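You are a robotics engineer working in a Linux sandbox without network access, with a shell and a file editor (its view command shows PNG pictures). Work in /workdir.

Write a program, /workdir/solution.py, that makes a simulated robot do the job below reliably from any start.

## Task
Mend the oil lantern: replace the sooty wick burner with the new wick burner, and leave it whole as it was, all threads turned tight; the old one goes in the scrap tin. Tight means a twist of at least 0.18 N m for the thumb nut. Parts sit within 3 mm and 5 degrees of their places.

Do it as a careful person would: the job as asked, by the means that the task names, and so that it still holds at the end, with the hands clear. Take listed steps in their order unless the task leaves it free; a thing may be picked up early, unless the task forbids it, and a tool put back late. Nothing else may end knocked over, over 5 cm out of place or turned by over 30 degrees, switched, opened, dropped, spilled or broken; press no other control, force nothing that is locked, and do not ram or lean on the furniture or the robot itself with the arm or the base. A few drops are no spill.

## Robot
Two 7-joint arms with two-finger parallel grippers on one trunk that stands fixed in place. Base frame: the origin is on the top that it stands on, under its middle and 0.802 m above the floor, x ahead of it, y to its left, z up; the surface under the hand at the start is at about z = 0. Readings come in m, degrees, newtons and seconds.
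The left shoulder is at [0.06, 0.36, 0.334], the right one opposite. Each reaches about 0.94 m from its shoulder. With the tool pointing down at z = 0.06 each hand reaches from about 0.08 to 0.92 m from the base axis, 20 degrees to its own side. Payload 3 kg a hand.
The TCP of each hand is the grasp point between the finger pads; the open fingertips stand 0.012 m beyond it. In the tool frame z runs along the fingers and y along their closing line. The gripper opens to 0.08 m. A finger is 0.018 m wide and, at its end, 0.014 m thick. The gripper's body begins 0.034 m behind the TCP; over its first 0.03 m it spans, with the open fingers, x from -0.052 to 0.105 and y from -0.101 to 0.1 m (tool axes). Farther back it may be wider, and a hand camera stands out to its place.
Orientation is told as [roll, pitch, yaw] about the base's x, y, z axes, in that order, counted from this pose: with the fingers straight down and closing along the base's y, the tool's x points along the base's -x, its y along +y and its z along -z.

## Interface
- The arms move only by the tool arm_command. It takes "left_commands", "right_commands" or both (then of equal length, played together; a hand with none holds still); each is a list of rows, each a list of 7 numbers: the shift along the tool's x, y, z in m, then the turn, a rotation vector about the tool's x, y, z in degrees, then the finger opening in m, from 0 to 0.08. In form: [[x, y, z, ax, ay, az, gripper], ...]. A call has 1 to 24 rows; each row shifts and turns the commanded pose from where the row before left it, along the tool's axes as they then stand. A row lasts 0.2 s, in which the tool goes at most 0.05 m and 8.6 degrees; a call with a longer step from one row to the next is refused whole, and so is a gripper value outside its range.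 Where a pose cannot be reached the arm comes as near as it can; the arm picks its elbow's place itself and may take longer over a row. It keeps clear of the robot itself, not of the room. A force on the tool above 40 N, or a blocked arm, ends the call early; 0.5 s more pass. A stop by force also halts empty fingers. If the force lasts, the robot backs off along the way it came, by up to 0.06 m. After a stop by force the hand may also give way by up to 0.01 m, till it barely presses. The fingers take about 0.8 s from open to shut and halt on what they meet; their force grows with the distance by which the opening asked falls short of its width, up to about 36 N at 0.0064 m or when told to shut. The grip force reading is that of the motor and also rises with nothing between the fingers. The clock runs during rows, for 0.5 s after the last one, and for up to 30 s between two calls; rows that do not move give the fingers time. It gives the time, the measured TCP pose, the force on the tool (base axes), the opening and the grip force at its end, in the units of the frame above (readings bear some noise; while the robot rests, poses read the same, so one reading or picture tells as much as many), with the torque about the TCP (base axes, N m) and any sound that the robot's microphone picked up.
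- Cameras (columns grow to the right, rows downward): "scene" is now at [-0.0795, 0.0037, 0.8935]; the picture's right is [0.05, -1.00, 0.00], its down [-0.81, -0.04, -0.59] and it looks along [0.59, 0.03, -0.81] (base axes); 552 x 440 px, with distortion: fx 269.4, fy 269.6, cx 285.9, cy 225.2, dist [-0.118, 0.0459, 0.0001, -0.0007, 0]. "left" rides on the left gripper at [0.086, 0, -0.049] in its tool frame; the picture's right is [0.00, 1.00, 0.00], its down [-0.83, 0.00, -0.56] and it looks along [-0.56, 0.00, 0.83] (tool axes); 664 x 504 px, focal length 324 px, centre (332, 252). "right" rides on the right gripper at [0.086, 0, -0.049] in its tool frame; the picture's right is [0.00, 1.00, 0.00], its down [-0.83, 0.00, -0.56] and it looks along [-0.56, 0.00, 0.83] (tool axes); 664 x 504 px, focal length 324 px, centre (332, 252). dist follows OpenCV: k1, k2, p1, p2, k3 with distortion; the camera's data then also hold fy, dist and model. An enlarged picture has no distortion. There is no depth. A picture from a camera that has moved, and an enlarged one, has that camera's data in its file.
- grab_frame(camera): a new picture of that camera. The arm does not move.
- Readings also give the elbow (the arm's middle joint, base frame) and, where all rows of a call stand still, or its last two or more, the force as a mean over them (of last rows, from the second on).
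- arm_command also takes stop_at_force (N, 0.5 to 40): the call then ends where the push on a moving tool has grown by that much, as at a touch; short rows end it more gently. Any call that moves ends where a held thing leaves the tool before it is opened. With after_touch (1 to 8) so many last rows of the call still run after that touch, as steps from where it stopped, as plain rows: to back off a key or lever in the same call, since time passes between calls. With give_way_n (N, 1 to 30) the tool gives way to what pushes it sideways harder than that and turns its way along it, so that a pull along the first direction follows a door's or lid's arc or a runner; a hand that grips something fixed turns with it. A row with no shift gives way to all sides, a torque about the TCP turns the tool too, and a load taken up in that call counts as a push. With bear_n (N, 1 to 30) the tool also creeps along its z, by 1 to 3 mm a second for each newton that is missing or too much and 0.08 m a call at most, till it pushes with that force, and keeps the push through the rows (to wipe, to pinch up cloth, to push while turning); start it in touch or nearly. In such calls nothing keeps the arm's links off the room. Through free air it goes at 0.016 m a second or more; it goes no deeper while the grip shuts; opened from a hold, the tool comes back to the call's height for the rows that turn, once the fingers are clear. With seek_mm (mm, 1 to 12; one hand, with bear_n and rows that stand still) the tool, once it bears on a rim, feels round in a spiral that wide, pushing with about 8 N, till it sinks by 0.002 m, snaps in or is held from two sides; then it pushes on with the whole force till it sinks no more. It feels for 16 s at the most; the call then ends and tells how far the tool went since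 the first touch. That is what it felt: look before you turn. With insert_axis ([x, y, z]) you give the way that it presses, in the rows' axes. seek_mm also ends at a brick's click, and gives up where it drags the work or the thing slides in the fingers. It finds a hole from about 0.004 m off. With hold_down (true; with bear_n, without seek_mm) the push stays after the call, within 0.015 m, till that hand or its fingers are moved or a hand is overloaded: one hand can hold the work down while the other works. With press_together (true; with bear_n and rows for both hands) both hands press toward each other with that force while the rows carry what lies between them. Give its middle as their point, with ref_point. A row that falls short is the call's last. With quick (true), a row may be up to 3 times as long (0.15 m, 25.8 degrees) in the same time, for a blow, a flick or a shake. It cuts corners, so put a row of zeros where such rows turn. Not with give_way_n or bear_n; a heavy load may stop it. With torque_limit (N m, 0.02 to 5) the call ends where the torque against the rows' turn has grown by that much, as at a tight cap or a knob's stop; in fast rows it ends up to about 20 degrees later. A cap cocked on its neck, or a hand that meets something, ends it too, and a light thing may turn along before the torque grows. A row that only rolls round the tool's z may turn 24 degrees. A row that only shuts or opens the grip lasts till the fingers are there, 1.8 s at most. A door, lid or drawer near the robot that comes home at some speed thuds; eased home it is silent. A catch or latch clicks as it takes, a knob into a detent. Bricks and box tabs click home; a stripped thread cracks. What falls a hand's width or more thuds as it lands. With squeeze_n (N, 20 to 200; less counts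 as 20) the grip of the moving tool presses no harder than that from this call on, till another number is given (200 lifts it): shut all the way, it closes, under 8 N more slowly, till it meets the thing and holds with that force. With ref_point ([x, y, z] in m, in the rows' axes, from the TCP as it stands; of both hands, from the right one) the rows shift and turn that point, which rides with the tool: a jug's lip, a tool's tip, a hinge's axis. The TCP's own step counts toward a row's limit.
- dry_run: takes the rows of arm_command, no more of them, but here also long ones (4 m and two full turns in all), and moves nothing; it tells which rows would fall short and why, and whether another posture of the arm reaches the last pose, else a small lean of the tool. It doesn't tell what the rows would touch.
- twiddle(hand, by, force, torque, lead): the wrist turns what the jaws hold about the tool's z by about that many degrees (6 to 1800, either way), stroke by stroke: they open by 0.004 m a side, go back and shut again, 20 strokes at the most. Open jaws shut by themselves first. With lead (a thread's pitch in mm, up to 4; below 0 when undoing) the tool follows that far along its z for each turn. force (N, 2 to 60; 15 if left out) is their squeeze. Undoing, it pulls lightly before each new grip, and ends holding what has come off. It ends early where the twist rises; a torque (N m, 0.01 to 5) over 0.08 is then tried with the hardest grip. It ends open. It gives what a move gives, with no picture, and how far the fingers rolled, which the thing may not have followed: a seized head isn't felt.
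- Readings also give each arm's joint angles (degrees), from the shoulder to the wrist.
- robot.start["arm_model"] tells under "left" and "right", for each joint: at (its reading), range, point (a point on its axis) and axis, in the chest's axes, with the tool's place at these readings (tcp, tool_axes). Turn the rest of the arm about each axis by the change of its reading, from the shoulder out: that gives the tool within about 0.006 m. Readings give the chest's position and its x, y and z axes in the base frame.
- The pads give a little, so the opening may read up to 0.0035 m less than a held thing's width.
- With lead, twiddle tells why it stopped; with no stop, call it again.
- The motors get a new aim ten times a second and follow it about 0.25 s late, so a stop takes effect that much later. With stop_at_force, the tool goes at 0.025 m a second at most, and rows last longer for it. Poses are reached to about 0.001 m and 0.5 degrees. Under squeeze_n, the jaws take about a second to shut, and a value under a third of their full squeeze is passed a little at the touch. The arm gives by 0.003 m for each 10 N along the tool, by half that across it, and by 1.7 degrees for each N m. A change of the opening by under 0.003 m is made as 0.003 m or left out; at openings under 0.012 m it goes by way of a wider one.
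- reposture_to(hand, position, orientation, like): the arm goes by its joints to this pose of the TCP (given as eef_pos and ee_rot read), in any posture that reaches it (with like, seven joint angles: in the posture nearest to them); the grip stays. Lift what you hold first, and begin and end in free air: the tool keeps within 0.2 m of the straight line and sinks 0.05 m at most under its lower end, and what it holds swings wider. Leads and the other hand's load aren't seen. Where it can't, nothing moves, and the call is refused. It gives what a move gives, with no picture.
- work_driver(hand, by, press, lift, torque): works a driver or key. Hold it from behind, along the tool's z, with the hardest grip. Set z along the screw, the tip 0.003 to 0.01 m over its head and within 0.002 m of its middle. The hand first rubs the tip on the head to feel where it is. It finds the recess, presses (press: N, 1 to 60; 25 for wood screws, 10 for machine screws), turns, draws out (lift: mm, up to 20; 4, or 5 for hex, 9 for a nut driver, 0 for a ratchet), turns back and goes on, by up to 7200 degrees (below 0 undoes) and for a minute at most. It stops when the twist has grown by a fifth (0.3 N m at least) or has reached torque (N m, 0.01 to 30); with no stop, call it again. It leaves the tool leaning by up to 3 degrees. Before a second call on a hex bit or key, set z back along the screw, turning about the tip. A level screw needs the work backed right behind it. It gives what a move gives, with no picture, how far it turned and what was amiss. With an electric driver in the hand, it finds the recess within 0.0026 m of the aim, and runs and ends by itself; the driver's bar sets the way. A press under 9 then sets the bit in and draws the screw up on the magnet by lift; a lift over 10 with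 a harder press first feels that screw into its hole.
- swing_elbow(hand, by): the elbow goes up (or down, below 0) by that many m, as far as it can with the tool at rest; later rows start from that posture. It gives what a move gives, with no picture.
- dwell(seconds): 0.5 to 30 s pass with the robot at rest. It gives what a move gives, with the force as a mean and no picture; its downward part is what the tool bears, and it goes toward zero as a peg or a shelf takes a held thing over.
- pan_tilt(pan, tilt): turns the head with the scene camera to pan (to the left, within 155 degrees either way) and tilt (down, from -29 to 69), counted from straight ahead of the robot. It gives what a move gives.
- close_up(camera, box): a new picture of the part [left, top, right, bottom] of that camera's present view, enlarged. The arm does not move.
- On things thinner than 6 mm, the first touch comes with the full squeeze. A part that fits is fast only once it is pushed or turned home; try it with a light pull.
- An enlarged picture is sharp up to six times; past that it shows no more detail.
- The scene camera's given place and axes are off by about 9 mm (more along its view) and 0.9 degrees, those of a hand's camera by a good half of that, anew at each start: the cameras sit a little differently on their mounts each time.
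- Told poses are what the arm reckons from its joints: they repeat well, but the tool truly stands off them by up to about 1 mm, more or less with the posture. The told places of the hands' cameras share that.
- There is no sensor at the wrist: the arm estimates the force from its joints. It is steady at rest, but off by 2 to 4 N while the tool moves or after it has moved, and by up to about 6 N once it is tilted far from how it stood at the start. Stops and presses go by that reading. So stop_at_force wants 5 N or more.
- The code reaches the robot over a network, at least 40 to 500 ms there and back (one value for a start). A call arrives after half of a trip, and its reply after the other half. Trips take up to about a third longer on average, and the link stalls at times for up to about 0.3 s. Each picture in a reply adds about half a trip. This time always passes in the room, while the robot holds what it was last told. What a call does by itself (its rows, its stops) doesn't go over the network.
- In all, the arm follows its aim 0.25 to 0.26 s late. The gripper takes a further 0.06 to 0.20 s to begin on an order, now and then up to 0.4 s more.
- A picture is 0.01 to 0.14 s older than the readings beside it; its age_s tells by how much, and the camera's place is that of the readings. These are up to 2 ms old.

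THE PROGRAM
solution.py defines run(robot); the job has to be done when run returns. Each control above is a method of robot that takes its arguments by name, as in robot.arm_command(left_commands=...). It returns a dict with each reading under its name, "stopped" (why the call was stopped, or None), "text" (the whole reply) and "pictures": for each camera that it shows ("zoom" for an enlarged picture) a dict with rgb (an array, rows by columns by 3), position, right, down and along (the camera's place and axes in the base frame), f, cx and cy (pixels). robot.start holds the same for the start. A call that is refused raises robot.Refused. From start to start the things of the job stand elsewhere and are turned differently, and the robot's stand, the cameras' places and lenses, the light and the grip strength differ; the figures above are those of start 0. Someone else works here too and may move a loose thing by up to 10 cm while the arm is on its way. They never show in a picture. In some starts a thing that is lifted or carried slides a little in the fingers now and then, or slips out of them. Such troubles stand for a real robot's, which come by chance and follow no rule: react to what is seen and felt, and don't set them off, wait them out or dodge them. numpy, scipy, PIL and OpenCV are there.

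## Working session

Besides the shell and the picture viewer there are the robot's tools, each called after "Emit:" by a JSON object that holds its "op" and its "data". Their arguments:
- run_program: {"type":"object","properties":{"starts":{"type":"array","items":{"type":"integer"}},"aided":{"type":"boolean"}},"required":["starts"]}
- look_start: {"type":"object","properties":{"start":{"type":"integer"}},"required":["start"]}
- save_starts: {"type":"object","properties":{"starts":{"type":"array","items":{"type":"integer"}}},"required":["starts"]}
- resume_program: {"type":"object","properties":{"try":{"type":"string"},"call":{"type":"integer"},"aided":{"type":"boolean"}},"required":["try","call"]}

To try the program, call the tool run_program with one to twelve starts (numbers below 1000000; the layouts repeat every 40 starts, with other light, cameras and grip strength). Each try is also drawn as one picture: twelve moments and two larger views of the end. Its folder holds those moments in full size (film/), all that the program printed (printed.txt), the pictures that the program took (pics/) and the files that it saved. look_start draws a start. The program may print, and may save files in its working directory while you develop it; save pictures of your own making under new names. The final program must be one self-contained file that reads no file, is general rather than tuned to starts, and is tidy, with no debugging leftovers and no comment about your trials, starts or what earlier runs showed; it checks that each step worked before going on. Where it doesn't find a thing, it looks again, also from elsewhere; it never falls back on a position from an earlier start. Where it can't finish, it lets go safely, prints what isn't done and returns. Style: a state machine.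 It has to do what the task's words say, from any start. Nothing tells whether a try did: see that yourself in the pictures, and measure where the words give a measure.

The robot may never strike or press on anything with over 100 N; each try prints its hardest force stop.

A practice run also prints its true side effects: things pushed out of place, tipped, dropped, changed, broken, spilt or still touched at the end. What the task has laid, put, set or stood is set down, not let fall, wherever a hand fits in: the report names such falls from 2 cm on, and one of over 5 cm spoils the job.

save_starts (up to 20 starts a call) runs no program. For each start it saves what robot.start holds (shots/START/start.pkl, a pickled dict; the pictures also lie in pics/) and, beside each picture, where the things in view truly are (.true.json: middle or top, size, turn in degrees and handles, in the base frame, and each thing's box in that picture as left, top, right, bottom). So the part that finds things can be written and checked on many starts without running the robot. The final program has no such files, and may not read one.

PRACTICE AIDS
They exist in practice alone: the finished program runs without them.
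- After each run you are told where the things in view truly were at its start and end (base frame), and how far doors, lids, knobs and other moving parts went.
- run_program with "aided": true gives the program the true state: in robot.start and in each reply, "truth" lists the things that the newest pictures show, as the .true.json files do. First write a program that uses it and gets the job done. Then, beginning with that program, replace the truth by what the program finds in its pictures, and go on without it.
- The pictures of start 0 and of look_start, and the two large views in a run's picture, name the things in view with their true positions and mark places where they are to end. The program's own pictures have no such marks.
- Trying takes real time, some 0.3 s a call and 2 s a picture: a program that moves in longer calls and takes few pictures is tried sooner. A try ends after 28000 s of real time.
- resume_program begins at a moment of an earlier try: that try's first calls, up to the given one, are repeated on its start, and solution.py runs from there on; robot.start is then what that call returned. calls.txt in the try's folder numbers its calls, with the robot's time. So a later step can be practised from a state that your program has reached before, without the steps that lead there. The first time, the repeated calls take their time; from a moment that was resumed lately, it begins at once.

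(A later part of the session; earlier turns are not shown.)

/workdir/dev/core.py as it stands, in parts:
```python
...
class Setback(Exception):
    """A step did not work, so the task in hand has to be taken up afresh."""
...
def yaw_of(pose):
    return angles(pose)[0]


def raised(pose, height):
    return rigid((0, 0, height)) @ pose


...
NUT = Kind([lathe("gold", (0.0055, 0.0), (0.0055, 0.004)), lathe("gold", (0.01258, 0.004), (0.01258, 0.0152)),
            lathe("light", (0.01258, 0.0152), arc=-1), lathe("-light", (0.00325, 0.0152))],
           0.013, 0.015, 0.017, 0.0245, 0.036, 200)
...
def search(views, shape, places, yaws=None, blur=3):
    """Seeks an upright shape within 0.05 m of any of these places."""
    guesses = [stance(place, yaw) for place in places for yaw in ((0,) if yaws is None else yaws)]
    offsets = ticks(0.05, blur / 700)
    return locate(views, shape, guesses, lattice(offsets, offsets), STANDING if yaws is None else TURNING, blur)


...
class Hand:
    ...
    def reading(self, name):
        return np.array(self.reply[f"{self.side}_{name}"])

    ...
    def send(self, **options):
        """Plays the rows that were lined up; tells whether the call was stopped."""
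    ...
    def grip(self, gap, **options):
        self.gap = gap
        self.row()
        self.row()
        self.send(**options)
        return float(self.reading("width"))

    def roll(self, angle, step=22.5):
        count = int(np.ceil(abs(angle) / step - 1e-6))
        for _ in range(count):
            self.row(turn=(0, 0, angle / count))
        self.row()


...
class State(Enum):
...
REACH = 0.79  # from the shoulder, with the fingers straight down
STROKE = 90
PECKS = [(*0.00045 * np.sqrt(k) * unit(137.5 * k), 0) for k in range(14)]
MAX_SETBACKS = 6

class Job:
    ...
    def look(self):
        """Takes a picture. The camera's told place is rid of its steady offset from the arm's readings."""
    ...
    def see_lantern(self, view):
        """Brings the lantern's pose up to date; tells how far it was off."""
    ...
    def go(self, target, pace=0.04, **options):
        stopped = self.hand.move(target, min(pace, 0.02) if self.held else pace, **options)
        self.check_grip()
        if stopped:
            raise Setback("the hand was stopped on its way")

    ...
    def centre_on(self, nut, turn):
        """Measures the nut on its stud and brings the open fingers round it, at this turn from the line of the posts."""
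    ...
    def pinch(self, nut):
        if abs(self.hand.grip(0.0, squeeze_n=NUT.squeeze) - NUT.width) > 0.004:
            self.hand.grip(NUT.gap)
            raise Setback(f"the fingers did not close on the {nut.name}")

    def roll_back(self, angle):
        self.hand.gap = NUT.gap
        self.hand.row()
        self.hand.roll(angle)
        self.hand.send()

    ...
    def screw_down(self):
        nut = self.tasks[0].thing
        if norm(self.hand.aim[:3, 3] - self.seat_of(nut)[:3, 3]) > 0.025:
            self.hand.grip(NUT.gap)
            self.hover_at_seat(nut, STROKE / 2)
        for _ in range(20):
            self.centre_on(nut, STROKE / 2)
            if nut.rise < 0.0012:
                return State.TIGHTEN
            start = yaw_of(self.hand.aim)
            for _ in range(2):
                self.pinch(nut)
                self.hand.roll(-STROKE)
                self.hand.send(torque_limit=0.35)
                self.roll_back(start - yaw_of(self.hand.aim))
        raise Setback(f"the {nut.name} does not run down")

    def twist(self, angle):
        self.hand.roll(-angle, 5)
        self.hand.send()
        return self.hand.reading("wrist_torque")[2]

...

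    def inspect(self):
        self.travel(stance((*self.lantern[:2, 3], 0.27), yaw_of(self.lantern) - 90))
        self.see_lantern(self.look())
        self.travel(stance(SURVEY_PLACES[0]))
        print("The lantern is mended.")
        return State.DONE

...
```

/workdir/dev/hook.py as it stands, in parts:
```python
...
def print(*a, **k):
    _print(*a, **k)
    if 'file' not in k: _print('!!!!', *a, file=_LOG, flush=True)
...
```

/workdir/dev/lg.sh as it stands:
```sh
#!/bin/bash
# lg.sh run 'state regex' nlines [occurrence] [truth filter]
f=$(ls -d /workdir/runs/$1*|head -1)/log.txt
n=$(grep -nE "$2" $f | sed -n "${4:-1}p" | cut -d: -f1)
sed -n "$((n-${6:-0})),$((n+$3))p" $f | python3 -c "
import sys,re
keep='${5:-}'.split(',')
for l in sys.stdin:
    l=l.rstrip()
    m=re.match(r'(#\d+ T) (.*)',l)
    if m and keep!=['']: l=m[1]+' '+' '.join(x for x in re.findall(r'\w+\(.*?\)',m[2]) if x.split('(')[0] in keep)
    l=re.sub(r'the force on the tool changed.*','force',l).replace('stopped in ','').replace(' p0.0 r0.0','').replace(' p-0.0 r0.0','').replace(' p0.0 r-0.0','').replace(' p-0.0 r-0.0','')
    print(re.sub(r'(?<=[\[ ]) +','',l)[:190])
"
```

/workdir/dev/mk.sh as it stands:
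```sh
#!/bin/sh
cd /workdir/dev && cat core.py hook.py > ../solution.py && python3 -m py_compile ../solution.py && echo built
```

```bash
cd /workdir; cat > dev/tz.py <<'E'
import sys,re,glob
for r in sys.argv[1:]:
    f=glob.glob(f'/workdir/runs/{r}*')[0]+'/log.txt'
    on=False; line=''
    print('---',r)
    for l in open(f):
        if l.startswith('=='):
            if on and line: print(line); line=''
            on=l.startswith('== TIGHTEN')
            if on: print(l.strip())
            continue
        if not on: continue
        if l.startswith('!!!!'): print(l.strip())
        m=re.match(r'#\d+ T (.*)',l)
        if m:
            print(line,'=>',' '.join(x for x in re.findall(r'\w+\(.*?\)',m[1]) if x.split('(')[0] in('L',) or (x[0]=='n' and ',15' in x))); line=''
            continue
        m=re.search(r'\] \[ *(\S+) .*Tz(\S+) w(\S+)/(\d+)',l)
        if m: line+=(f' {m[2]}({m[1]},{m[3][1:]})' if m[4]=='0' else f' [{m[2]}]')
E
python3 dev/tz.py 027_start0 027_start5 027_start2 027_start3
```

```text
--- 027_start0
== TIGHTEN first thumb nut t=880 call 450
 [-0.17] -0.15(0.3,4.5) -0.01(0.4,4.5) -0.17(0.2,4.5) -0.13(0.3,4.5) -0.11(0.3,4.5) -0.14(0.3,4.5) -0.12(0.1,4.5) -0.12(0.2,4.5) [0.0] => L(565,-219,10 y124) n(594,-262,156 y30)
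 [-0.02] [0.01] 0.04(0.,4.5) -0.02(-0.2,4.5) -0.11(-0.2,4.5) -0.04(-0.2,4.5) -0.11(-0.1,4.5) -0.11(-0.1,4.5) -0.05(0.,4.5) -0.08(0.1,4.5) [-0.13] => L(565,-219,10 y124) n(594,-262,156 y-54)
 [-0.16] [-0.11] -0.11(0.1,3.8) -0.08(-0.2,3.8) -0.01(-0.,3.8) -0.07(-0.1,3.8) -0.09(-0.1,3.8) -0.11(0.2,3.8) -0.08(-0.2,3.8) -0.05(0.1,3.8) [-0.07] => L(565,-219,10 y125) n(595,-262,155 y-137)
 [-0.12] [-0.01] -0.08(-0.3,4.5) 0.1(-0.3,4.5) -0.08(0.1,4.1) 0.0(0.2,3.8) 0.17(0.4,3.8) 0.34(0.6,3.8) 0.17(0.3,4.8) 0.0(0.2,4.1) [-0.06] => L(565,-219,10 y124) n(595,-262,155 y179)
 [-0.07] [-0.03] -0.04(-0.1,4.8) -0.11(0.3,4.1) 0.43(0.9,3.8) 0.13(0.7,4.5) 0.03(0.2,4.5) 0.24(0.7,3.8) 0.08(0.5,4.5) 0.02(0.3,4.5) [-0.12] => L(566,-219,10 y124) n(595,-262,155 y177)
 [-0.12] [-0.14] -0.16(-0.,4.5) 0.12(-0.,4.5) 0.21(0.4,3.8) [-0.23] => L(566,-219,10 y124) n(595,-262,155 y177)
 [-0.22] [-0.16] -0.16(0.2,4.5) 0.05(0.1,4.5) 0.13(0.7,3.8) 0.3(0.5,4.5) [-0.16] => L(566,-219,10 y124) n(595,-262,155 y176)
 [-0.16] [-0.08] -0.1(-0.2,4.5) 0.05(0.1,4.5) 0.2(0.5,3.8) 0.27(0.4,4.5) [-0.11] => L(566,-219,10 y124) n(595,-262,155 y175)
 [-0.09] [-0.1] -0.05(0.2,4.5) 0.0(0.2,4.5) 0.13(0.4,3.8) 0.15(0.6,4.5) [-0.02] => L(566,-219,10 y124) n(595,-263,155 y174)
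 [-0.02] [0.01] 0.01(0.2,4.5) 0.04(0.3,4.5) 0.08(0.3,3.8) 0.2(0.7,4.5) 0.04(0.2,4.5) -0.01(0.2,3.8) 0.11(0.6,4.5) -0.1(0.2,4.5) [-0.11] => L(566,-220,10 y124) n(595,-263,155 y173)
 [-0.13] [-0.13] -0.1(-0.,4.5) 0.11(0.5,4.5) 0.15(0.2,3.8) [-0.15] => L(566,-220,10 y124) n(595,-263,155 y173)
 [-0.15] [-0.14] -0.13(-0.1,4.5) -0.02(0.4,4.5) 0.07(0.2,3.8) 0.18(0.4,4.5) 0.04(0.3,4.5) 0.03(0.2,3.8) 0.2(0.6,4.5) -0.07(0.,4.5) [-0.09] => L(566,-220,10 y123) n(595,-263,155 y172)
 [-0.11] [-0.09] -0.06(0.1,4.5) -0.01(0.3,4.5) -0.08(-0.,3.8) 0.19(0.5,4.1) 0.0(0.1,4.8) 0.0(0.2,3.8) 0.18(0.9,4.1) 0.05(0.5,4.8) [-0.13] => L(566,-220,10 y123) n(595,-263,155 y170)
 [-0.13] [-0.07] -0.06(-0.2,4.1) 0.05(0.4,4.8) -0.07(-0.2,3.8) 0.3(0.6,4.1) 0.08(0.3,4.8) -0.09(-0.1,3.8) 0.19(0.6,4.1) 0.07(0.1,4.8) [-0.07] => L(566,-220,10 y123) n(595,-263,155 y169)
!!!! TIGHTEN: the first thumb nut does not tighten
 [-0.02]
== TIGHTEN first thumb nut t=1088 call 598
 [-0.03] -0.09(-0.3,4.1) 0.03(0.,4.8) -0.17(-0.2,4.1) 0.16(0.6,4.1) 0.21(0.,4.8) -0.06(-0.2,4.1) 0.28(0.4,4.1) 0.18(0.3,4.8) [-0.07] => L(566,-220,10 y123) n(594,-263,155 y168)
 [-0.07] [-0.08] 0.08(-0.,4.1) 0.17(0.2,4.8) -0.01(-0.2,4.1) 0.01(-0.,3.8) 0.23(-0.1,3.8) 0.06(0.2,3.8) -0.1(-0.5,3.8) 0.11(-0.1,3.8) [-0.06] => L(612,-211,10 y71) n(595,-260,155 y116)
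!!!! TIGHTEN: the lantern is not where it was
--- 027_start5
== TIGHTEN first thumb nut t=842 call 465
 [0.04] 0.0(0.2,4.1) -0.16(0.2,4.1) 0.01(0.3,3.8) -0.03(0.2,3.8) -0.12(0.1,3.8) -0.02(0.1,3.8) -0.09(-0.1,3.8) -0.13(0.3,3.8) [-0.04] => L(559,-56,10 y105) n(573,-106,156 y-152)
 [-0.13] [-0.06] -0.01(0.3,4.4) -0.16(0.1,4.4) -0.13(-0.,4.4) 0.05(-0.,4.4) -0.13(0.1,4.4) -0.04(0.1,4.4) 0.02(0.3,4.4) -0.09(-0.,4.4) [-0.01] => L(559,-56,10 y105) n(573,-106,156 y124)
 [0.03] [-0.03] -0.01(0.1,4.6) -0.21(0.1,4.6) -0.1(0.1,4.6) -0.08(0.2,4.6) 0.01(-0.1,4.6) -0.12(0.2,4.6) -0.01(0.1,4.6) -0.14(0.2,4.6) [-0.18] => L(560,-56,10 y105) n(574,-106,156 y40)
 [-0.11] [0.11] 0.03(0.4,3.8) -0.06(0.1,3.8) 0.09(0.2,3.8) 0.2(0.3,3.8) 0.17(0.9,3.8) 0.35(0.6,4.4) 0.1(0.3,4.4) 0.08(0.4,3.8) [-0.11] => L(560,-56,10 y105) n(573,-106,155 y-11)
 [-0.18] [-0.06] -0.05(-0.,4.4) 0.03(0.3,3.8) 0.19(0.3,4.4) 0.1(0.3,4.4) 0.16(0.2,3.8) 0.32(0.7,4.4) -0.13(0.3,4.4) 0.16(0.4,3.8) [-0.1] => L(560,-56,10 y105) n(573,-106,155 y-13)
 [-0.1] [-0.19] -0.22(0.,4.4) 0.1(0.2,3.8) 0.26(0.7,4.4) [-0.12] => L(560,-56,10 y105) n(573,-107,155 y-13)
 [0.1] [-0.1] -0.03(-0.,4.4) -0.06(0.1,3.8) 0.3(0.7,4.4) 0.3(0.3,4.6) [-0.13] => L(560,-57,10 y105) n(573,-107,155 y-14)
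 [-0.11] [-0.14] -0.1(-0.1,4.4) 0.02(0.2,3.8) 0.24(0.7,4.4) 0.11(0.2,4.6) [-0.13] => L(560,-57,10 y104) n(573,-107,155 y-15)
 [-0.07] [-0.05] -0.09(0.3,4.6) -0.21(0.3,3.8) -0.07(0.7,3.8) 0.1(0.6,4.1) 0.17(0.6,4.6) -0.02(0.2,4.4) 0.2(0.7,3.8) 0.11(0.7,4.6) [-0.36] => L(576,-55,10 y86) n(573,-107,155 y-35)
 [-0.05] [-0.1] -0.1(-0.2,4.6) -0.18(-0.3,4.1) 0.34(0.7,4.1) 0.14(0.3,4.6) [-0.23] => L(576,-55,10 y86) n(573,-107,155 y-35)
 [0.06] [-0.06]
== TIGHTEN second thumb nut t=1129 call 666
 [0.0] 0.0(-0.2,3.8) -0.08(-0.,3.8) -0.21(-0.2,3.8) -0.05(-0.,3.8) -0.15(-0.1,3.8) -0.09(-0.,3.8) -0.05(0.1,3.8) -0.17(-0.3,3.8) [0.09] => L(576,-55,10 y86) n(572,-107,155 y-35) n(579,-3,156 y-174)
 [-0.14] [0.1] 0.1(0.,4.4) -0.03(-0.3,4.4) -0.01(0.,4.4) -0.12(0.1,4.4) -0.17(0.,4.4) -0.1(0.1,4.4) 0.0(0.1,4.4) -0.13(-0.1,4.4) [0.02] => L(575,-55,10 y87) n(572,-106,155 y-34) n(578,-3,156 y103)
 [0.03] [-0.07] -0.07(-0.3,4.6) -0.11(-0.2,4.6) -0.15(-0.1,4.6) -0.02(-0.4,4.6) -0.04(-0.3,4.6) -0.22(-0.2,4.6) -0.07(-0.2,4.6) -0.2(-0.1,4.6) [-0.15] => L(575,-54,10 y87) n(572,-106,155 y-34) n(578,-2,156 y19)
 [-0.09] [-0.09] -0.13(0.2,3.8) 0.05(-0.1,3.8) -0.08(0.,3.8) -0.14(0.1,3.8) -0.16(0.,3.8) -0.06(0.3,3.8) -0.22(0.1,3.8) 0.03(-0.2,3.8) [-0.14] => L(575,-54,10 y87) n(572,-106,155 y-34) n(577,-2,156 y-66)
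 [-0.07] [-0.14] -0.11(0.2,4.4) -0.21(0.1,4.4) -0.04(0.3,4.4) -0.12(0.3,4.4) -0.12(0.2,4.4) -0.17(0.1,4.4) -0.06(0.2,4.4) 0.05(-0.1,4.4) [-0.12] => L(574,-54,10 y88) n(572,-106,155 y-33) n(576,-2,156 y-150)
 [-0.09] [0.08] -0.02(0.,4.4) 0.01(0.1,4.4) -0.04(0.3,4.4) -0.15(0.1,4.4) 0.14(0.2,4.4) -0.04(0.1,4.4) 0.05(0.3,3.8) 0.32(0.7,3.8) [-0.04] => L(574,-54,10 y88) n(572,-106,155 y-33) n(576,-2,155 y153)
 [-0.02] [-0.09] -0.12(0.1,4.4) 0.32(0.8,3.8) 0.28(0.5,4.4) [0.01] => L(573,-56,10 y86) n(570,-108,155 y-35) n(577,-4,155 y150)
 [-0.01] [-0.18]
--- 027_start2
== TIGHTEN first thumb nut t=894 call 444
 [0.09] 0.12(0.3,4.1) 0.01(0.1,4.1) 0.07(0.2,4.1) 0.05(0.1,4.1) 0.14(0.2,4.1) 0.06(0.3,4.1) 0.01(-0.,4.1) -0.03(0.1,4.1) [0.03] => L(732,-136,10 y68) n(712,-184,156 y173)
 [0.02] [0.08] 0.08(0.1,4.1) 0.03(0.2,4.1) -0.04(0.1,4.1) 0.08(0.1,4.1) 0.05(0.2,4.1) 0.05(0.,4.1) 0.02(0.1,4.1) 0.06(0.,3.8) [0.06] => L(731,-137,10 y67) n(711,-185,156 y92)
 [0.04] [-0.01] -0.01(0.2,4.6) -0.09(-0.2,4.6) -0.02(-0.3,4.6) 0.0(-0.2,4.6) 0.09(0.1,4.6) 0.07(0.1,4.6) -0.01(0.1,4.6) 0.05(-0.2,4.6) [-0.01] => L(731,-137,10 y67) n(711,-185,156 y7)
 [0.0] [0.04] 0.04(0.2,4.4) 0.06(0.2,4.4) 0.02(0.2,4.4) 0.02(-0.1,4.4) -0.05(0.3,4.4) -0.08(0.2,4.4) 0.08(0.1,4.4) 0.06(0.,4.4) [0.0] => L(731,-137,10 y67) n(711,-185,156 y-77)
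 [0.02] [0.03] -0.01(0.1,3.8) 0.04(0.1,3.8) 0.03(0.1,3.8) 0.0(0.,3.8) 0.02(0.1,3.8) 0.03(0.,3.8) -0.01(0.,3.8) 0.07(0.3,3.8) [0.05] => L(731,-137,10 y67) n(711,-185,156 y-160)
 [0.08] [0.06] 0.05(-0.,4.6) 0.0(-0.1,4.6) -0.02(-0.1,4.6) 0.01(0.1,4.6) 0.15(0.2,4.6) 0.03(0.1,4.1) 0.39(0.2,3.8) 0.31(0.3,3.8) [0.07] => L(734,-136,10 y63) n(710,-182,155 y132)
 [-0.01] [-0.02]
== TIGHTEN second thumb nut t=1189 call 621
 [0.05] 0.07(-0.1,4.1) 0.01(-0.2,4.1) -0.04(-0.,4.1) 0.04(-0.,4.1) 0.05(-0.,4.1) 0.02(-0.3,4.1) 0.1(-0.,4.1) 0.06(-0.2,4.1) [-0.01] => L(735,-132,10 y62) n(710,-178,155 y131) n(759,-87,156 y-14)
 [0.01] [0.01] 0.0(-0.,4.1) -0.03(-0.2,4.1) 0.09(0.1,4.1) -0.02(-0.2,4.1) -0.02(-0.1,4.1) 0.01(0.2,3.8) -0.01(-0.2,3.8) -0.03(0.1,3.8) [0.04] => L(734,-132,10 y62) n(710,-178,155 y131) n(759,-87,156 y-95)
 [0.06] [0.03] 0.02(-0.2,4.6) 0.04(0.1,4.6) -0.07(-0.1,4.6) -0.08(0.,4.6) 0.03(0.1,4.6) -0.02(-0.1,4.6) -0.01(0.,4.6) 0.0(0.,4.6) [0.02] => L(734,-132,10 y62) n(710,-178,155 y131) n(759,-87,156 y-179)
 [0.03] [-0.05] -0.03(0.,4.4) -0.07(0.1,4.4) -0.07(-0.2,4.4) 0.07(0.,4.4) 0.29(0.3,4.4) 0.19(0.2,4.6) [0.03] => L(734,-132,10 y62) n(710,-178,155 y131) n(759,-87,155 y133)
 [0.02] [0.02] 0.0(-0.1,3.8) 0.37(0.7,3.8) 0.3(0.5,4.6) [0.08] => L(734,-132,10 y61) n(710,-178,155 y131) n(759,-87,155 y125)
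 [0.05] [0.0] 0.0(-0.3,4.4) 0.22(0.5,3.8) 0.3(0.3,4.4) 0.14(-0.1,4.4) 0.22(0.2,3.8) 0.28(0.3,4.4) 0.17(0.1,4.6) 0.15(0.1,3.8) [0.1] => L(734,-132,10 y61) n(709,-178,155 y130) n(760,-87,155 y123)
 [0.12] [0.06] 0.08(-0.2,4.4) 0.15(0.3,3.8) 0.37(0.5,4.4) 0.11(0.3,4.6) 0.15(0.4,3.8) 0.37(0.6,4.4) 0.13(0.1,4.6) -0.11(0.,3.8) [-0.04] => L(734,-132,10 y60) n(708,-177,155 y130) n(760,-87,155 y121)
 [-0.05] [0.04] 0.04(-0.1,4.6) 0.12(-0.1,3.8) 0.32(0.4,4.4) 0.17(0.2,4.6) 0.02(-0.1,3.8) 0.31(0.7,4.4) 0.18(0.,4.6) -0.05(-0.5,3.8) [-0.05] => L(734,-132,10 y60) n(708,-177,155 y129) n(760,-88,155 y119)
 [-0.01] [0.01] 0.03(-0.1,4.6) 0.0(-0.1,3.8) 0.39(0.3,4.1) 0.03(-0.1,4.1) 0.36(0.4,4.4) 0.23(0.3,4.6) -0.03(-0.1,3.8) 0.38(0.7,4.1) [-0.2] => L(715,-118,10 y34) n(672,-146,155 y103) n(759,-89,155 y92)
!!!! TIGHTEN: the hand does not get to where it should
 [-0.21] [-0.26] [-0.31] [-0.34] [-0.29]
--- 027_start3
== TIGHTEN first thumb nut t=834 call 464
 [-0.09] -0.08(0.3,4.1) -0.04(0.2,4.1) -0.14(0.1,4.1) -0.23(0.,4.1) -0.16(0.,4.1) -0.1(0.3,4.1) -0.21(0.2,4.1) -0.16(0.2,3.8) [-0.12] => L(671,-106,10 y71) n(654,-156,156 y175)
 [-0.12] [-0.07] -0.09(-0.,4.1) -0.11(-0.,4.1) -0.09(0.2,4.1) -0.11(0.2,4.1) -0.12(0.1,4.1) -0.06(0.1,4.1) -0.19(0.2,4.1) -0.13(-0.,4.1) [-0.05] => L(671,-106,10 y71) n(654,-156,156 y91)
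 [-0.12] [-0.11] -0.09(0.1,4.8) -0.19(-0.2,4.8) -0.1(-0.2,4.8) -0.24(-0.1,4.8) -0.1(-0.1,4.8) -0.1(-0.1,4.8) -0.09(-0.2,4.8) -0.04(-0.1,4.8) [-0.15] => L(670,-107,10 y71) n(653,-156,156 y7)
 [-0.18] [-0.05] -0.03(-0.,4.1) -0.12(-0.,4.1) -0.15(0.1,4.1) -0.01(0.3,4.1) 0.19(0.8,4.1) -0.04(0.3,4.8) -0.1(-0.,4.5) 0.2(0.5,3.8) [-0.09] => L(670,-107,10 y70) n(653,-156,155 y-43)
 [-0.07] [-0.15] -0.14(-0.,4.5) 0.32(0.7,3.8) 0.15(0.4,4.5) [-0.07] => L(671,-107,10 y69) n(653,-155,155 y-47)
 [-0.16] [-0.09] -0.09(0.1,4.5) 0.16(0.4,3.8) 0.15(0.5,4.5) [-0.16] => L(672,-107,10 y69) n(653,-156,155 y-47)
 [-0.19] [-0.14] -0.13(0.3,4.5) 0.07(0.4,3.8) 0.24(0.7,4.5) 0.03(0.2,4.8) 0.07(0.4,3.8) 0.28(0.8,4.1) 0.06(0.5,4.8) -0.14(-0.,4.1) [-0.09] => L(675,-107,10 y66) n(653,-154,155 y-53)
 [-0.11] [-0.03] -0.03(0.1,4.8) -0.22(-0.,3.8) 0.23(0.6,4.5) 0.08(0.5,4.8) -0.1(0.1,3.8) 0.11(0.6,4.1) 0.05(0.7,4.1) -0.04(0.4,4.8) [-0.18] => L(687,-113,10 y50) n(654,-153,155 y-69)
 [-0.15] [-0.13] -0.16(-0.1,4.8) -0.25(-0.1,3.8) 0.16(0.4,4.1) 0.05(0.3,4.8) 0.09(-0.1,4.1) 0.1(0.4,3.8) 0.18(0.5,4.1) [-0.15] => L(696,-121,10 y37) n(655,-152,155 y-84)
 [-0.07] [-0.25]
== TIGHTEN second thumb nut t=1127 call 666
 [-0.07] -0.07(0.3,4.1) -0.1(-0.,4.1) -0.1(0.2,4.1) -0.12(0.2,4.1) -0.18(0.1,4.1) -0.1(0.2,4.1) -0.27(0.2,4.1) -0.09(-0.,4.1) [-0.01] => L(697,-119,10 y35) n(655,-149,155 y-85) n(740,-89,156 y-40)
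 [-0.01] [-0.02] -0.02(0.2,4.1) -0.16(-0.1,4.1) -0.21(-0.1,4.1) -0.26(0.2,4.1) -0.04(-0.1,4.1) -0.09(0.1,4.1) -0.09(-0.,4.1) -0.1(0.2,4.1) [-0.06] => L(697,-119,10 y35) n(655,-149,155 y-85) n(740,-89,156 y-124)
 [-0.13] [-0.11] -0.12(0.1,4.8) -0.11(-0.1,4.8) 0.0(-0.2,4.8) -0.14(0.,4.8) -0.2(0.,4.8) -0.08(-0.1,4.8) -0.12(0.,4.8) -0.14(-0.1,4.8) [-0.06] => L(698,-119,10 y35) n(655,-149,155 y-85) n(740,-89,156 y152)
 [-0.06] [-0.01] -0.01(-0.1,4.1) -0.08(0.1,4.1) -0.01(-0.,4.1) 0.0(0.2,4.1) 0.24(0.5,4.5) 0.06(0.5,4.8) -0.13(-0.1,3.8) 0.12(0.4,3.8) [-0.17] => L(697,-119,10 y35) n(654,-149,155 y-86) n(740,-89,155 y101)
 [-0.12] [-0.1] -0.12(0.1,4.5) 0.21(0.7,3.8) 0.11(0.4,4.8) 0.13(0.,4.5) 0.23(0.6,3.8) [-0.12] => L(697,-119,10 y35) n(654,-149,155 y-86) n(740,-90,155 y100)
 [-0.11] [-0.16] -0.12(-0.1,4.5) 0.27(0.8,3.8) 0.15(0.5,4.8) [-0.06] => L(697,-119,10 y34) n(654,-148,155 y-86) n(740,-90,155 y99)
 [-0.05] [-0.12] -0.15(0.3,4.5) 0.18(0.6,3.8) 0.06(0.4,4.5) 0.11(0.2,4.5) 0.1(0.6,3.8) 0.07(0.7,4.5) 0.08(0.3,4.5) 0.16(0.5,3.8) [-0.13] => L(697,-119,10 y34) n(654,-148,155 y-86) n(740,-90,155 y97)
 [-0.13] [-0.1] -0.07(0.2,4.5) 0.14(0.5,3.8) 0.09(0.3,4.5) 0.06(0.3,4.5) 0.11(0.3,3.8) 0.1(0.5,4.5) 0.0(0.3,4.8) 0.07(0.2,3.8) [-0.06] => L(697,-119,10 y34) n(654,-148,155 y-86) n(740,-90,155 y96)
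 [-0.07] [-0.15] -0.14(0.2,4.5) -0.02(0.2,3.8) 0.11(0.5,4.5) -0.21(0.3,4.8) 0.11(0.3,3.8) 0.1(0.6,4.5) [-0.11] => L(697,-119,10 y34) n(654,-148,155 y-87) n(740,-90,155 y95)
 [-0.07] [-0.07] -0.04(0.2,4.8) 0.08(0.4,3.8) 0.2(0.7,4.5) -0.08(0.5,4.8) -0.05(0.1,3.8) 0.17(0.8,4.5) 0.05(0.4,4.8) -0.24(0.3,3.8) [-0.16] => L(697,-119,10 y33) n(653,-148,155 y-87) n(740,-91,155 y93)
 [-0.15] [-0.14] -0.14(-0.,4.8) 0.07(-0.1,3.8) 0.17(0.2,4.5) 0.15(0.3,4.8) [-0.12] => L(697,-119,10 y33) n(653,-148,155 y-87) n(740,-90,155 y93)
 [-0.12] [-0.11] -0.08(-0.2,4.8) -0.05(0.,3.8) 0.19(0.4,4.5) 0.02(0.2,4.8) -0.16(-0.4,3.8) 0.2(0.6,4.1) -0.02(0.3,4.8) -0.08(-0.1,4.1) [-0.14] => L(697,-119,10 y33) n(653,-147,155 y-87) n(740,-91,155 y92)
 [-0.13] [-0.14] -0.13(0.,4.8) -0.18(-0.2,4.1) 0.16(0.6,4.1) 0.13(0.1,4.8) [-0.08] => L(697,-119,10 y33) n(653,-147,155 y-87) n(740,-91,155 y91)
 [-0.08] [-0.1] -0.19(-0.2,4.8) -0.04(-0.2,4.1) 0.27(0.3,4.1) 0.04(0.1,4.8) -0.06(-0.2,4.1) 0.35(0.5,4.1) 0.14(0.2,4.8) [-0.06] => L(697,-119,10 y33) n(653,-147,155 y-88) n(741,-91,155 y90)
!!!! TIGHTEN: the second thumb nut does not tighten
 [-0.06]
== TIGHTEN second thumb nut t=1321 call 817
 [-0.03] 0.01(-0.2,4.8) -0.11(0.1,4.1) 0.16(0.5,4.1) 0.13(0.4,4.8) 0.04(-0.1,4.5) 0.17(0.5,3.8) -0.15(0.2,3.8) -0.06(-0.,3.8) [-0.29] => L(686,-94,10 y5) n(634,-98,155 y-115) n(738,-90,156 y62)
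!!!! TIGHTEN: the lantern is not where it was
```

```bash
cd /workdir/dev; python3 - <<'E'
s=open('core.py').read()
a=s.index('    def twist(self, angle):'); b=s.index('    def inspect(self):')
s=s[:a]+'''    def twist(self):
        """Rolls the hand on by a small step; gives the torque that the wrist then reads."""
        self.hand.roll(-STROKE / 9, 5)
        self.hand.send()
        return self.hand.reading("wrist_torque")[2]

    def turn_till_tight(self, nut, idle):
        """One stroke in small steps. The nut is tight once the wrist feels the twist and the nut holds,
        that is, once its knurls force the jaws apart or it takes the lantern along."""
        before, twists, widths = yaw_of(self.lantern), [], [self.pinch(nut)]
        for _ in range(9):
            twists.append(self.twist() - idle)
            widths.append(self.hand.reading("width"))
            if max(twists[-3:]) > TIGHT:
                self.see_lantern(self.look())
                if widths[-1] - min(widths) > 0.0005 or before - yaw_of(self.lantern) > 2.5:
                    return True
        return False

    def tighten(self):
        nut = self.tasks[0].thing
        idle = np.mean([self.twist() for _ in range(9)])
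        self.roll_back(STROKE)
        for _ in range(8):
            start = yaw_of(self.hand.aim)
            tight = self.turn_till_tight(nut, idle)
            self.roll_back(start - yaw_of(self.hand.aim))
            self.centre_on(nut, STROKE / 2)
            if tight and nut.rise < 0.001:
                self.go(raised(self.hand.aim, 0.04), 0.01)
                nut.rise = 0.0
                self.tasks.pop(0)
                return State.NEXT_TASK
        raise Setback(f"the {nut.name} does not tighten")

'''+s[b:]
s=s.replace('''        if abs(self.hand.grip(0.0, squeeze_n=NUT.squeeze) - NUT.width) > 0.004:
            self.hand.grip(NUT.gap)
            raise Setback(f"the fingers did not close on the {nut.name}")
''','''        width = self.hand.grip(0.0, squeeze_n=NUT.squeeze)
        if abs(width - NUT.width) > 0.004:
            self.hand.grip(NUT.gap)
            raise Setback(f"the fingers did not close on the {nut.name}")
        return width
''')
s=s.replace("STROKE = 90\n","STROKE = 90\nTIGHT = 0.2  # N m\n")
s=s.replace("if nut.rise < 0.0012:","if nut.rise < 0.001:")
open('core.py','w').write(s)
E
./mk.sh; ls ../runs/027_start0
```

```text
built
calls.txt
film
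film.png
log.txt
pics
printed.txt
recs.pkl
snaps.pkl
solution.py
```

Emit:
{"op": "run_program", "data": {"starts": [1,6,7,8,9,10,11,12], "aided": true}}

```text
start 1: the program ran to its end; ended at 1154 s after 698 calls; force stops 0; side effects: none; picture: runs/028_start1/film.png
truly, at the start (base frame, m): lantern base middle [0.691, -0.18, 0.088], turned 62.0 degrees; new wick burner middle [0.713, -0.441, 0.033], turned 78.0 degrees; glass chimney middle [0.691, -0.18, 0.1], turned 62.0 degrees; lantern hood middle [0.691, -0.18, 0.17], turned 62.0 degrees; thumb nut middle [0.667, -0.226, 0.163], turned 62.0 degrees; thumb nut middle [0.716, -0.134, 0.163], turned 62.0 degrees; sooty wick burner middle [0.691, -0.18, 0.073], turned 62.0 degrees; scrap tin top [0.657, 0.163, 0.014], turned 89.0 degrees; scrap tin middle [0.657, 0.163, 0.025], turned 89.0 degrees; lantern leaflet middle [0.301, -0.24, 0.133], turned 98.0 degrees; grey work board middle [0.639, -0.166, 0.01], turned 89.0 degrees
truly, at the end (base frame, m): lantern base middle [0.689, -0.175, 0.088], turned 60.0 degrees; new wick burner middle [0.688, -0.175, 0.073], turned 110.0 degrees; glass chimney middle [0.689, -0.174, 0.1], turned 60.0 degrees; lantern hood middle [0.689, -0.175, 0.17], turned -120.0 degrees; thumb nut middle [0.663, -0.22, 0.163], turned 124.0 degrees; thumb nut middle [0.715, -0.129, 0.163], turned -57.0 degrees; sooty wick burner middle [0.659, 0.164, 0.037], turned 35.0 degrees; scrap tin top [0.657, 0.163, 0.014], turned 89.0 degrees; lantern leaflet middle [0.301, -0.24, 0.133], turned 98.0 degrees
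PICK_UP: the hood is not where it was
The lantern is mended.

start 6: the program ran to its end; ended at 1139 s after 673 calls; force stops 0; side effects: lantern nut1 is still touched; picture: runs/028_start6/film.png
truly, at the start (base frame, m): lantern base middle [0.647, -0.085, 0.088], turned 82.0 degrees; new wick burner middle [0.505, -0.101, 0.033], turned 61.0 degrees; glass chimney middle [0.647, -0.085, 0.1], turned 82.0 degrees; lantern hood middle [0.647, -0.085, 0.17], turned 82.0 degrees; thumb nut middle [0.64, -0.137, 0.163], turned 82.0 degrees; thumb nut middle [0.655, -0.034, 0.163], turned 82.0 degrees; sooty wick burner middle [0.647, -0.085, 0.073], turned 82.0 degrees; scrap tin top [0.6, 0.229, 0.014], turned 90.0 degrees; scrap tin middle [0.6, 0.229, 0.025], turned 90.0 degrees; grey work board middle [0.585, -0.101, 0.01], turned 90.0 degrees
truly, at the end (base frame, m): lantern base middle [0.622, -0.082, 0.088], turned 63.0 degrees; new wick burner middle [0.622, -0.082, 0.073], turned 59.0 degrees; glass chimney middle [0.623, -0.081, 0.1], turned 62.0 degrees; lantern hood middle [0.622, -0.081, 0.17], turned 63.0 degrees; thumb nut middle [0.599, -0.128, 0.163], turned 91.0 degrees; thumb nut middle [0.646, -0.035, 0.163], turned 130.0 degrees; sooty wick burner middle [0.601, 0.231, 0.037], turned 36.0 degrees; scrap tin top [0.6, 0.229, 0.014], turned 90.0 degrees; grey work board middle [0.585, -0.101, 0.01], turned 90.0 degrees; scrap tin middle [0.6, 0.229, 0.025], turned 90.0 degrees; lantern leaflet middle [0.251, -0.051, 0.133], turned 88.0 degrees
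PICK_UP: the second thumb nut is not where it was
TIGHTEN: the lantern is not where it was
SCREW_DOWN: the lantern is not where it was
SCREW_DOWN: the lantern is not where it was
SCREW_DOWN: the lantern is not where it was
SCREW_DOWN: the lantern is not where it was
SCREW_DOWN: the lantern is not where it was
Not done: fit the second thumb nut.

start 7: the program ran to its end; ended at 1196 s after 686 calls; force stops 0; side effects: none; picture: runs/028_start7/film.png
truly, at the start (base frame, m): lantern base middle [0.627, -0.085, 0.088], turned 48.0 degrees; new wick burner middle [0.733, -0.407, 0.033], turned 168.0 degrees; glass chimney middle [0.627, -0.085, 0.1], turned 48.0 degrees; lantern hood middle [0.627, -0.085, 0.17], turned 48.0 degrees; thumb nut middle [0.592, -0.124, 0.163], turned 48.0 degrees; thumb nut middle [0.661, -0.046, 0.163], turned 48.0 degrees; sooty wick burner middle [0.627, -0.085, 0.073], turned 48.0 degrees; scrap tin top [0.655, 0.21, 0.014], turned 90.0 degrees; scrap tin middle [0.655, 0.21, 0.025], turned 90.0 degrees; grey work board middle [0.64, -0.12, 0.01], turned 90.0 degrees; lantern leaflet middle [0.298, -0.086, 0.133], turned 78.0 degrees
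truly, at the end (base frame, m): lantern base middle [0.626, -0.082, 0.088], turned 49.0 degrees; new wick burner middle [0.626, -0.082, 0.073], turned -174.0 degrees; glass chimney middle [0.626, -0.081, 0.1], turned 49.0 degrees; lantern hood middle [0.626, -0.082, 0.17], turned 49.0 degrees; thumb nut middle [0.592, -0.121, 0.163], turned -69.0 degrees; thumb nut middle [0.66, -0.043, 0.163], turned 114.0 degrees; sooty wick burner middle [0.66, 0.216, 0.037], turned 35.0 degrees; scrap tin top [0.655, 0.21, 0.014], turned 90.0 degrees; lantern leaflet middle [0.298, -0.086, 0.133], turned 78.0 degrees
The lantern is mended.

start 8: the program ran to its end; ended at 1364 s after 696 calls; force stops 0; side effects: none; picture: runs/028_start8/film.png
truly, at the start (base frame, m): lantern base middle [0.588, -0.051, 0.088], turned 82.0 degrees; new wick burner middle [0.684, -0.234, 0.033], turned -71.0 degrees; glass chimney middle [0.588, -0.051, 0.1], turned 82.0 degrees; lantern hood middle [0.588, -0.051, 0.17], turned 82.0 degrees; thumb nut middle [0.58, -0.102, 0.163], turned 82.0 degrees; thumb nut middle [0.596, 0.001, 0.163], turned 82.0 degrees; sooty wick burner middle [0.588, -0.051, 0.073], turned 82.0 degrees; scrap tin top [0.647, 0.159, 0.014], turned 90.0 degrees; lantern leaflet middle [0.281, -0.119, 0.133], turned 99.0 degrees; scrap tin middle [0.647, 0.159, 0.025], turned 90.0 degrees; grey work board middle [0.631, -0.171, 0.01], turned 90.0 degrees
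truly, at the end (base frame, m): lantern base middle [0.581, -0.052, 0.088], turned 80.0 degrees; new wick burner middle [0.581, -0.052, 0.073], turned -18.0 degrees; glass chimney middle [0.58, -0.052, 0.1], turned 79.0 degrees; lantern hood middle [0.58, -0.052, 0.17], turned 80.0 degrees; thumb nut middle [0.572, -0.103, 0.163], turned 128.0 degrees; thumb nut middle [0.59, 0.0, 0.163], turned -36.0 degrees; sooty wick burner middle [0.648, 0.159, 0.037], turned 35.0 degrees; scrap tin top [0.647, 0.159, 0.014], turned 90.0 degrees; lantern leaflet middle [0.281, -0.119, 0.133], turned 99.0 degrees
The lantern is mended.

start 9: the program ran to its end; ended at 1479 s after 744 calls; force stops 0; side effects: none; picture: runs/028_start9/film.png
truly, at the start (base frame, m): lantern base middle [0.701, -0.233, 0.088], turned 60.0 degrees; new wick burner middle [0.657, -0.05, 0.033], turned -124.0 degrees; glass chimney middle [0.701, -0.233, 0.1], turned 60.0 degrees; lantern hood middle [0.701, -0.233, 0.17], turned 60.0 degrees; thumb nut middle [0.675, -0.278, 0.163], turned 60.0 degrees; thumb nut middle [0.726, -0.188, 0.163], turned 60.0 degrees; sooty wick burner middle [0.701, -0.233, 0.073], turned 60.0 degrees; scrap tin top [0.655, 0.16, 0.014], turned 90.0 degrees; lantern leaflet middle [0.323, -0.164, 0.133], turned 87.0 degrees
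truly, at the end (base frame, m): lantern base middle [0.706, -0.238, 0.088], turned 46.0 degrees; new wick burner middle [0.707, -0.238, 0.073], turned -140.0 degrees; glass chimney middle [0.707, -0.238, 0.1], turned 39.0 degrees; lantern hood middle [0.707, -0.238, 0.17], turned 46.0 degrees; thumb nut middle [0.67, -0.276, 0.163], turned 106.0 degrees; thumb nut middle [0.742, -0.201, 0.163], turned 86.0 degrees; sooty wick burner middle [0.656, 0.161, 0.037], turned 35.0 degrees; scrap tin top [0.655, 0.16, 0.014], turned 90.0 degrees; lantern leaflet middle [0.323, -0.164, 0.133], turned 87.0 degrees
PICK_UP: the chimney slipped out of the fingers
The lantern is mended.

start 10: the program ran to its end; ended at 993 s after 582 calls; force stops 0; side effects: none; picture: runs/028_start10/film.png
truly, at the start (base frame, m): lantern base middle [0.581, -0.033, 0.088], turned 104.0 degrees; new wick burner middle [0.587, -0.3, 0.033], turned -140.0 degrees; glass chimney middle [0.581, -0.033, 0.1], turned 104.0 degrees; lantern hood middle [0.581, -0.033, 0.17], turned 104.0 degrees; thumb nut middle [0.594, -0.083, 0.163], turned 104.0 degrees; thumb nut middle [0.569, 0.018, 0.163], turned 104.0 degrees; sooty wick burner middle [0.581, -0.033, 0.073], turned 104.0 degrees; scrap tin top [0.657, 0.195, 0.014], turned 90.0 degrees; scrap tin middle [0.657, 0.195, 0.025], turned 90.0 degrees; grey work board middle [0.641, -0.135, 0.01], turned 90.0 degrees; lantern leaflet middle [0.32, -0.11, 0.133], turned 86.0 degrees
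truly, at the end (base frame, m): lantern base middle [0.583, -0.036, 0.088], turned 105.0 degrees; new wick burner middle [0.584, -0.036, 0.073], turned -15.0 degrees; glass chimney middle [0.583, -0.035, 0.1], turned 104.0 degrees; lantern hood middle [0.584, -0.035, 0.17], turned 105.0 degrees; thumb nut middle [0.597, -0.086, 0.163], turned 76.0 degrees; thumb nut middle [0.578, 0.019, 0.168], turned -60.0 degrees; sooty wick burner middle [0.662, 0.198, 0.037], turned 35.0 degrees; scrap tin top [0.657, 0.195, 0.014], turned 90.0 degrees; grey work board middle [0.641, -0.135, 0.01], turned 90.0 degrees; scrap tin middle [0.657, 0.195, 0.025], turned 90.0 degrees; lantern leaflet middle [0.32, -0.11, 0.133], turned 86.0 degrees
PICK_UP: the new burner is not where it was
SCREW_DOWN: cannot make out the second thumb nut on its stud
SCREW_DOWN: cannot make out the second thumb nut on its stud
SCREW_DOWN: cannot make out the second thumb nut on its stud
SCREW_DOWN: cannot make out the second thumb nut on its stud
SCREW_DOWN: cannot make out the second thumb nut on its stud
SCREW_DOWN: cannot make out the second thumb nut on its stud
SCREW_DOWN: cannot make out the second thumb nut on its stud
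Not done: fit the second thumb nut.

start 11: the program ran to its end; ended at 1455 s after 759 calls; force stops 0; side effects: none; picture: runs/028_start11/film.png
truly, at the start (base frame, m): lantern base middle [0.506, -0.118, 0.088], turned 116.0 degrees; new wick burner middle [0.71, -0.464, 0.033], turned 72.0 degrees; glass chimney middle [0.506, -0.118, 0.1], turned 116.0 degrees; lantern hood middle [0.506, -0.118, 0.17], turned 116.0 degrees; thumb nut middle [0.529, -0.165, 0.163], turned 116.0 degrees; thumb nut middle [0.483, -0.072, 0.163], turned 116.0 degrees; sooty wick burner middle [0.506, -0.118, 0.073], turned 116.0 degrees; scrap tin top [0.598, 0.139, 0.014], turned 90.0 degrees; scrap tin middle [0.598, 0.139, 0.025], turned 90.0 degrees; grey work board middle [0.584, -0.191, 0.01], turned 90.0 degrees; lantern leaflet middle [0.246, -0.088, 0.133], turned 89.0 degrees
truly, at the end (base frame, m): lantern base middle [0.509, -0.111, 0.088], turned 100.0 degrees; new wick burner middle [0.509, -0.111, 0.073], turned 138.0 degrees; glass chimney middle [0.509, -0.112, 0.1], turned 100.0 degrees; lantern hood middle [0.51, -0.11, 0.17], turned 100.0 degrees; thumb nut middle [0.518, -0.163, 0.163], turned 162.0 degrees; thumb nut middle [0.5, -0.06, 0.163], turned 139.0 degrees; sooty wick burner middle [0.598, 0.14, 0.037], turned 36.0 degrees; scrap tin top [0.598, 0.139, 0.014], turned 90.0 degrees
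FIT: the chimney does not go into its place
PICK_UP: the second thumb nut slipped out of the fingers
The lantern is mended.

start 12: the program ran to its end; ended at 1217 s after 704 calls; force stops 0; side effects: none; picture: runs/028_start12/film.png
truly, at the start (base frame, m): lantern base middle [0.734, -0.117, 0.088], turned 89.0 degrees; new wick burner middle [0.65, -0.375, 0.033], turned -84.0 degrees; glass chimney middle [0.734, -0.117, 0.1], turned 89.0 degrees; lantern hood middle [0.734, -0.117, 0.17], turned 89.0 degrees; thumb nut middle [0.733, -0.169, 0.163], turned 89.0 degrees; thumb nut middle [0.735, -0.065, 0.163], turned 89.0 degrees; sooty wick burner middle [0.734, -0.117, 0.073], turned 89.0 degrees; scrap tin top [0.647, 0.185, 0.014], turned 91.0 degrees; lantern leaflet middle [0.293, -0.19, 0.133], turned 100.0 degrees; grey work board middle [0.636, -0.145, 0.01], turned 91.0 degrees; scrap tin middle [0.647, 0.185, 0.025], turned 91.0 degrees
truly, at the end (base frame, m): lantern base middle [0.742, -0.116, 0.088], turned 77.0 degrees; new wick burner middle [0.743, -0.115, 0.073], turned -31.0 degrees; glass chimney middle [0.743, -0.115, 0.1], turned 77.0 degrees; lantern hood middle [0.743, -0.115, 0.17], turned 77.0 degrees; thumb nut middle [0.73, -0.166, 0.163], turned -41.0 degrees; thumb nut middle [0.754, -0.065, 0.163], turned 149.0 degrees; sooty wick burner middle [0.649, 0.187, 0.037], turned 36.0 degrees; scrap tin top [0.647, 0.185, 0.014], turned 91.0 degrees; lantern leaflet middle [0.293, -0.19, 0.133], turned 100.0 degrees
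The lantern is mended.
```

```bash
cd /workdir; python3 dev/tz.py 028_start6 028_start9 028_start11 028_start12 | sed -E 's/\([-0-9.]+,/(/g' | awk '{ if ($0 ~ /^---|^==|^!/ || $0 ~ / 0\.[2-9]/) print }' | cut -c1-220; dev/lg.sh 028_start6 '!!!! TIGHTEN' 2 1 L,n 16
```

```text
--- 028_start6
== TIGHTEN first thumb nut t=838 call 456
 [-0.09] -0.1(4.7) 0.09(4.7) 0.28(4.7) => L(-90,10 y79) n(-141,155 y124)
 0.27(3.8) => L(-90,10 y79) n(-141,155 y113)
 0.36(3.8) => L(-90,10 y76) n(-140,155 y104)
== TIGHTEN second thumb nut t=1062 call 607
 0.14(3.8) 0.0(3.8) 0.32(3.8) => L(-82,10 y63) n(-128,155 y91) n(-35,155 y130)
!!!! TIGHTEN: the lantern is not where it was
--- 028_start9
== TIGHTEN first thumb nut t=1074 call 505
 0.2(3.8) => L(-239,10 y62) n(-285,155 y131)
 0.35(3.8) => L(-239,10 y62) n(-285,155 y122)
== TIGHTEN second thumb nut t=1370 call 674
 0.24(3.8) => L(-240,10 y52) n(-281,155 y112) n(-200,155 y104)
 0.26(3.8) => L(-240,10 y51) n(-281,155 y112) n(-200,155 y96)
 0.22(3.8) => L(-238,10 y46) n(-276,155 y106) n(-201,155 y86)
--- 028_start11
== TIGHTEN first thumb nut t=1065 call 520
 [-0.08] -0.08(4.7) 0.2(4.7) => L(-120,10 y119) n(-165,155 y-153)
 0.0(3.8) 0.21(3.8) => L(-120,10 y119) n(-165,155 y-171)
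 0.21(3.9) => L(-115,10 y109) n(-165,155 y171)
== TIGHTEN second thumb nut t=1390 call 717
 0.23(3.8) => L(-110,10 y105) n(-161,155 y167) n(-60,155 y157)
 0.35(3.8) => L(-110,10 y105) n(-161,155 y167) n(-60,155 y149)
--- 028_start12
== TIGHTEN first thumb nut t=874 call 466
 [0.16] [0.18] [0.12] [0.12] [0.2] [0.04] [0.23] [0.18] [0.1] [0.12] 0.17(3.6) 0.22(3.6) 0.06(3.6) 0.06(3.6) -0.06(3.6) 0.18(3.6) 0.17(3.6) 0.18(3.6) 0.09(3.6) -0.07(3.6) [0.24] => L(-119,10 y90) n(-171,156 y-171)
 [0.26] 0.26(4.6) 0.19(4.6) 0.16(4.6) 0.07(4.6) 0.03(4.6) 0.05(4.6) -0.06(4.6) 0.07(4.6) 0.11(4.6) 0.16(4.6) [0.1] => L(-119,10 y90) n(-171,156 y99)
 [0.11] 0.11(4.6) 0.13(4.6) 0.29(4.6) 0.02(4.0) 0.24(3.6) 0.35(3.6) => L(-119,10 y90) n(-171,155 y-20)
 0.45(3.8) => L(-120,10 y89) n(-172,155 y-28)
 0.2(3.8) => L(-119,10 y79) n(-170,155 y-39)
== TIGHTEN second thumb nut t=1130 call 636
 [0.22] [0.18] [0.23] [0.2] [0.18] [0.28] [0.14] [0.29] [0.24] [0.24] 0.24(4.6) 0.24(4.6) 0.2(4.6) 0.23(4.6) 0.15(4.6) 0.12(4.6) 0.2(4.6) 0.15(4.6) 0.16(4.6) 0.18(4.6) [0.09] => L(-117,10 y78) n(-167,155 y-40) n(-66,156 
 [0.09] 0.06(3.6) 0.17(3.6) 0.09(3.6) 0.16(3.6) 0.28(3.6) 0.05(3.6) 0.15(3.6) 0.12(3.6) 0.09(3.6) 0.05(3.6) [0.15] => L(-116,10 y77) n(-167,155 y-40) n(-65,156 y-76)
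 [0.13] 0.13(4.6) 0.14(4.6) 0.14(4.6) 0.11(4.6) 0.16(4.6) 0.26(4.6) 0.15(4.6) 0.15(4.6) 0.15(4.6) 0.22(4.6) [0.22] => L(-116,10 y77) n(-167,155 y-40) n(-65,155 y-165)
 [0.2] 0.2(3.6) 0.18(3.6) 0.26(3.6) 0.46(3.6) => L(-116,10 y77) n(-166,155 y-41) n(-65,155 y165)
 0.28(3.6) => L(-116,10 y77) n(-166,155 y-41) n(-65,155 y156)
 0.63(3.9) => L(-116,10 y77) n(-166,155 y-41) n(-65,155 y149)
 0.24(4.6) => L(-116,10 y77) n(-166,155 y-41) n(-65,155 y149)
#659 1128s r 3r (646.2,-33.7,171.1) y105.3 p0.1 r-0.0 e[0.2 0.2 -0.1] [0.4 0. 0. ] F[-0.9 3.7 -1.4] Tz0.16 w24.7/0
#660 T L(638,-85,10 y81) n(630,-137,155 y109) n(647,-34,155 y159)
 [179] see_lantern.fit [660] (637.2,-85.0,10.0) y80.6 q0.59 0.1s
 [180] see_lantern.locate [660] (637.4,-84.7,10.0) y80.4 q0.69 0.4s
#661 1130s r 3r (646.2,-33.7,171.1) y95.3 p0.1 r-0.1 e[0.2 0.5 -0.1] [-0.1 0. -0. ] F[3.5 3. -2.5] Tz0.05 w24.3/0
#662 T L(638,-85,10 y81) n(630,-137,155 y109) n(647,-34,155 y159)
 [181] see_lantern.fit [662] (637.4,-84.8,10.0) y80.4 q0.82 0.1s
#663 1131s r 3r (646.2,-33.7,171.1) y85.3 p0.1 r-0.1 e[0.3 0.3 -0.1] [0.5 -0.1 -0. ] F[2.5 3.6 -1.5] Tz0.14 w23.8/0
#664 T L(638,-85,10 y81) n(630,-137,155 y109) n(647,-34,155 y158)
 [182] see_lantern.fit [664] (637.3,-84.9,10.0) y80.3 q0.77 0.1s
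#665 1133s r 3r (646.2,-33.7,171.1) y75.3 p0.1 r-0.1 e[1.1 -1.6 -0.1] [0.1 0. -0.2] F[2.2 -0.4 -0.7] Tz0.14 w23.8/0
#666 1134s r 3r (646.2,-33.7,171.1) y65.3 p0.0 r-0.1 e[0.1 -1. 0. ] [0. 0.2 -0.1] F[-2.5 -1.6 0.4] Tz0.0 w23.8/0
#667 1135s r 3r (646.2,-33.7,171.1) y55.3 p0.0 r-0.1 e[0.5 -0.6 -0.1] [0.5 0.3 -0.2] F[2.6 1.1 -0.4] Tz0.32 w23.8/0
#668 T L(622,-82,10 y63) n(599,-128,155 y91) n(646,-35,155 y130)
 [183] see_lantern.fit [668] (636.7,-86.0,10.0) y79.9 q0.37 0.1s
 [184] see_lantern.locate [668] (636.9,-86.1,10.0) y80.0 q0.38 0.4s
!!!! TIGHTEN: the lantern is not where it was
== NEXT_TASK second thumb nut t=1135 call 668
== SCREW_DOWN second thumb nut t=1135 call 668
```

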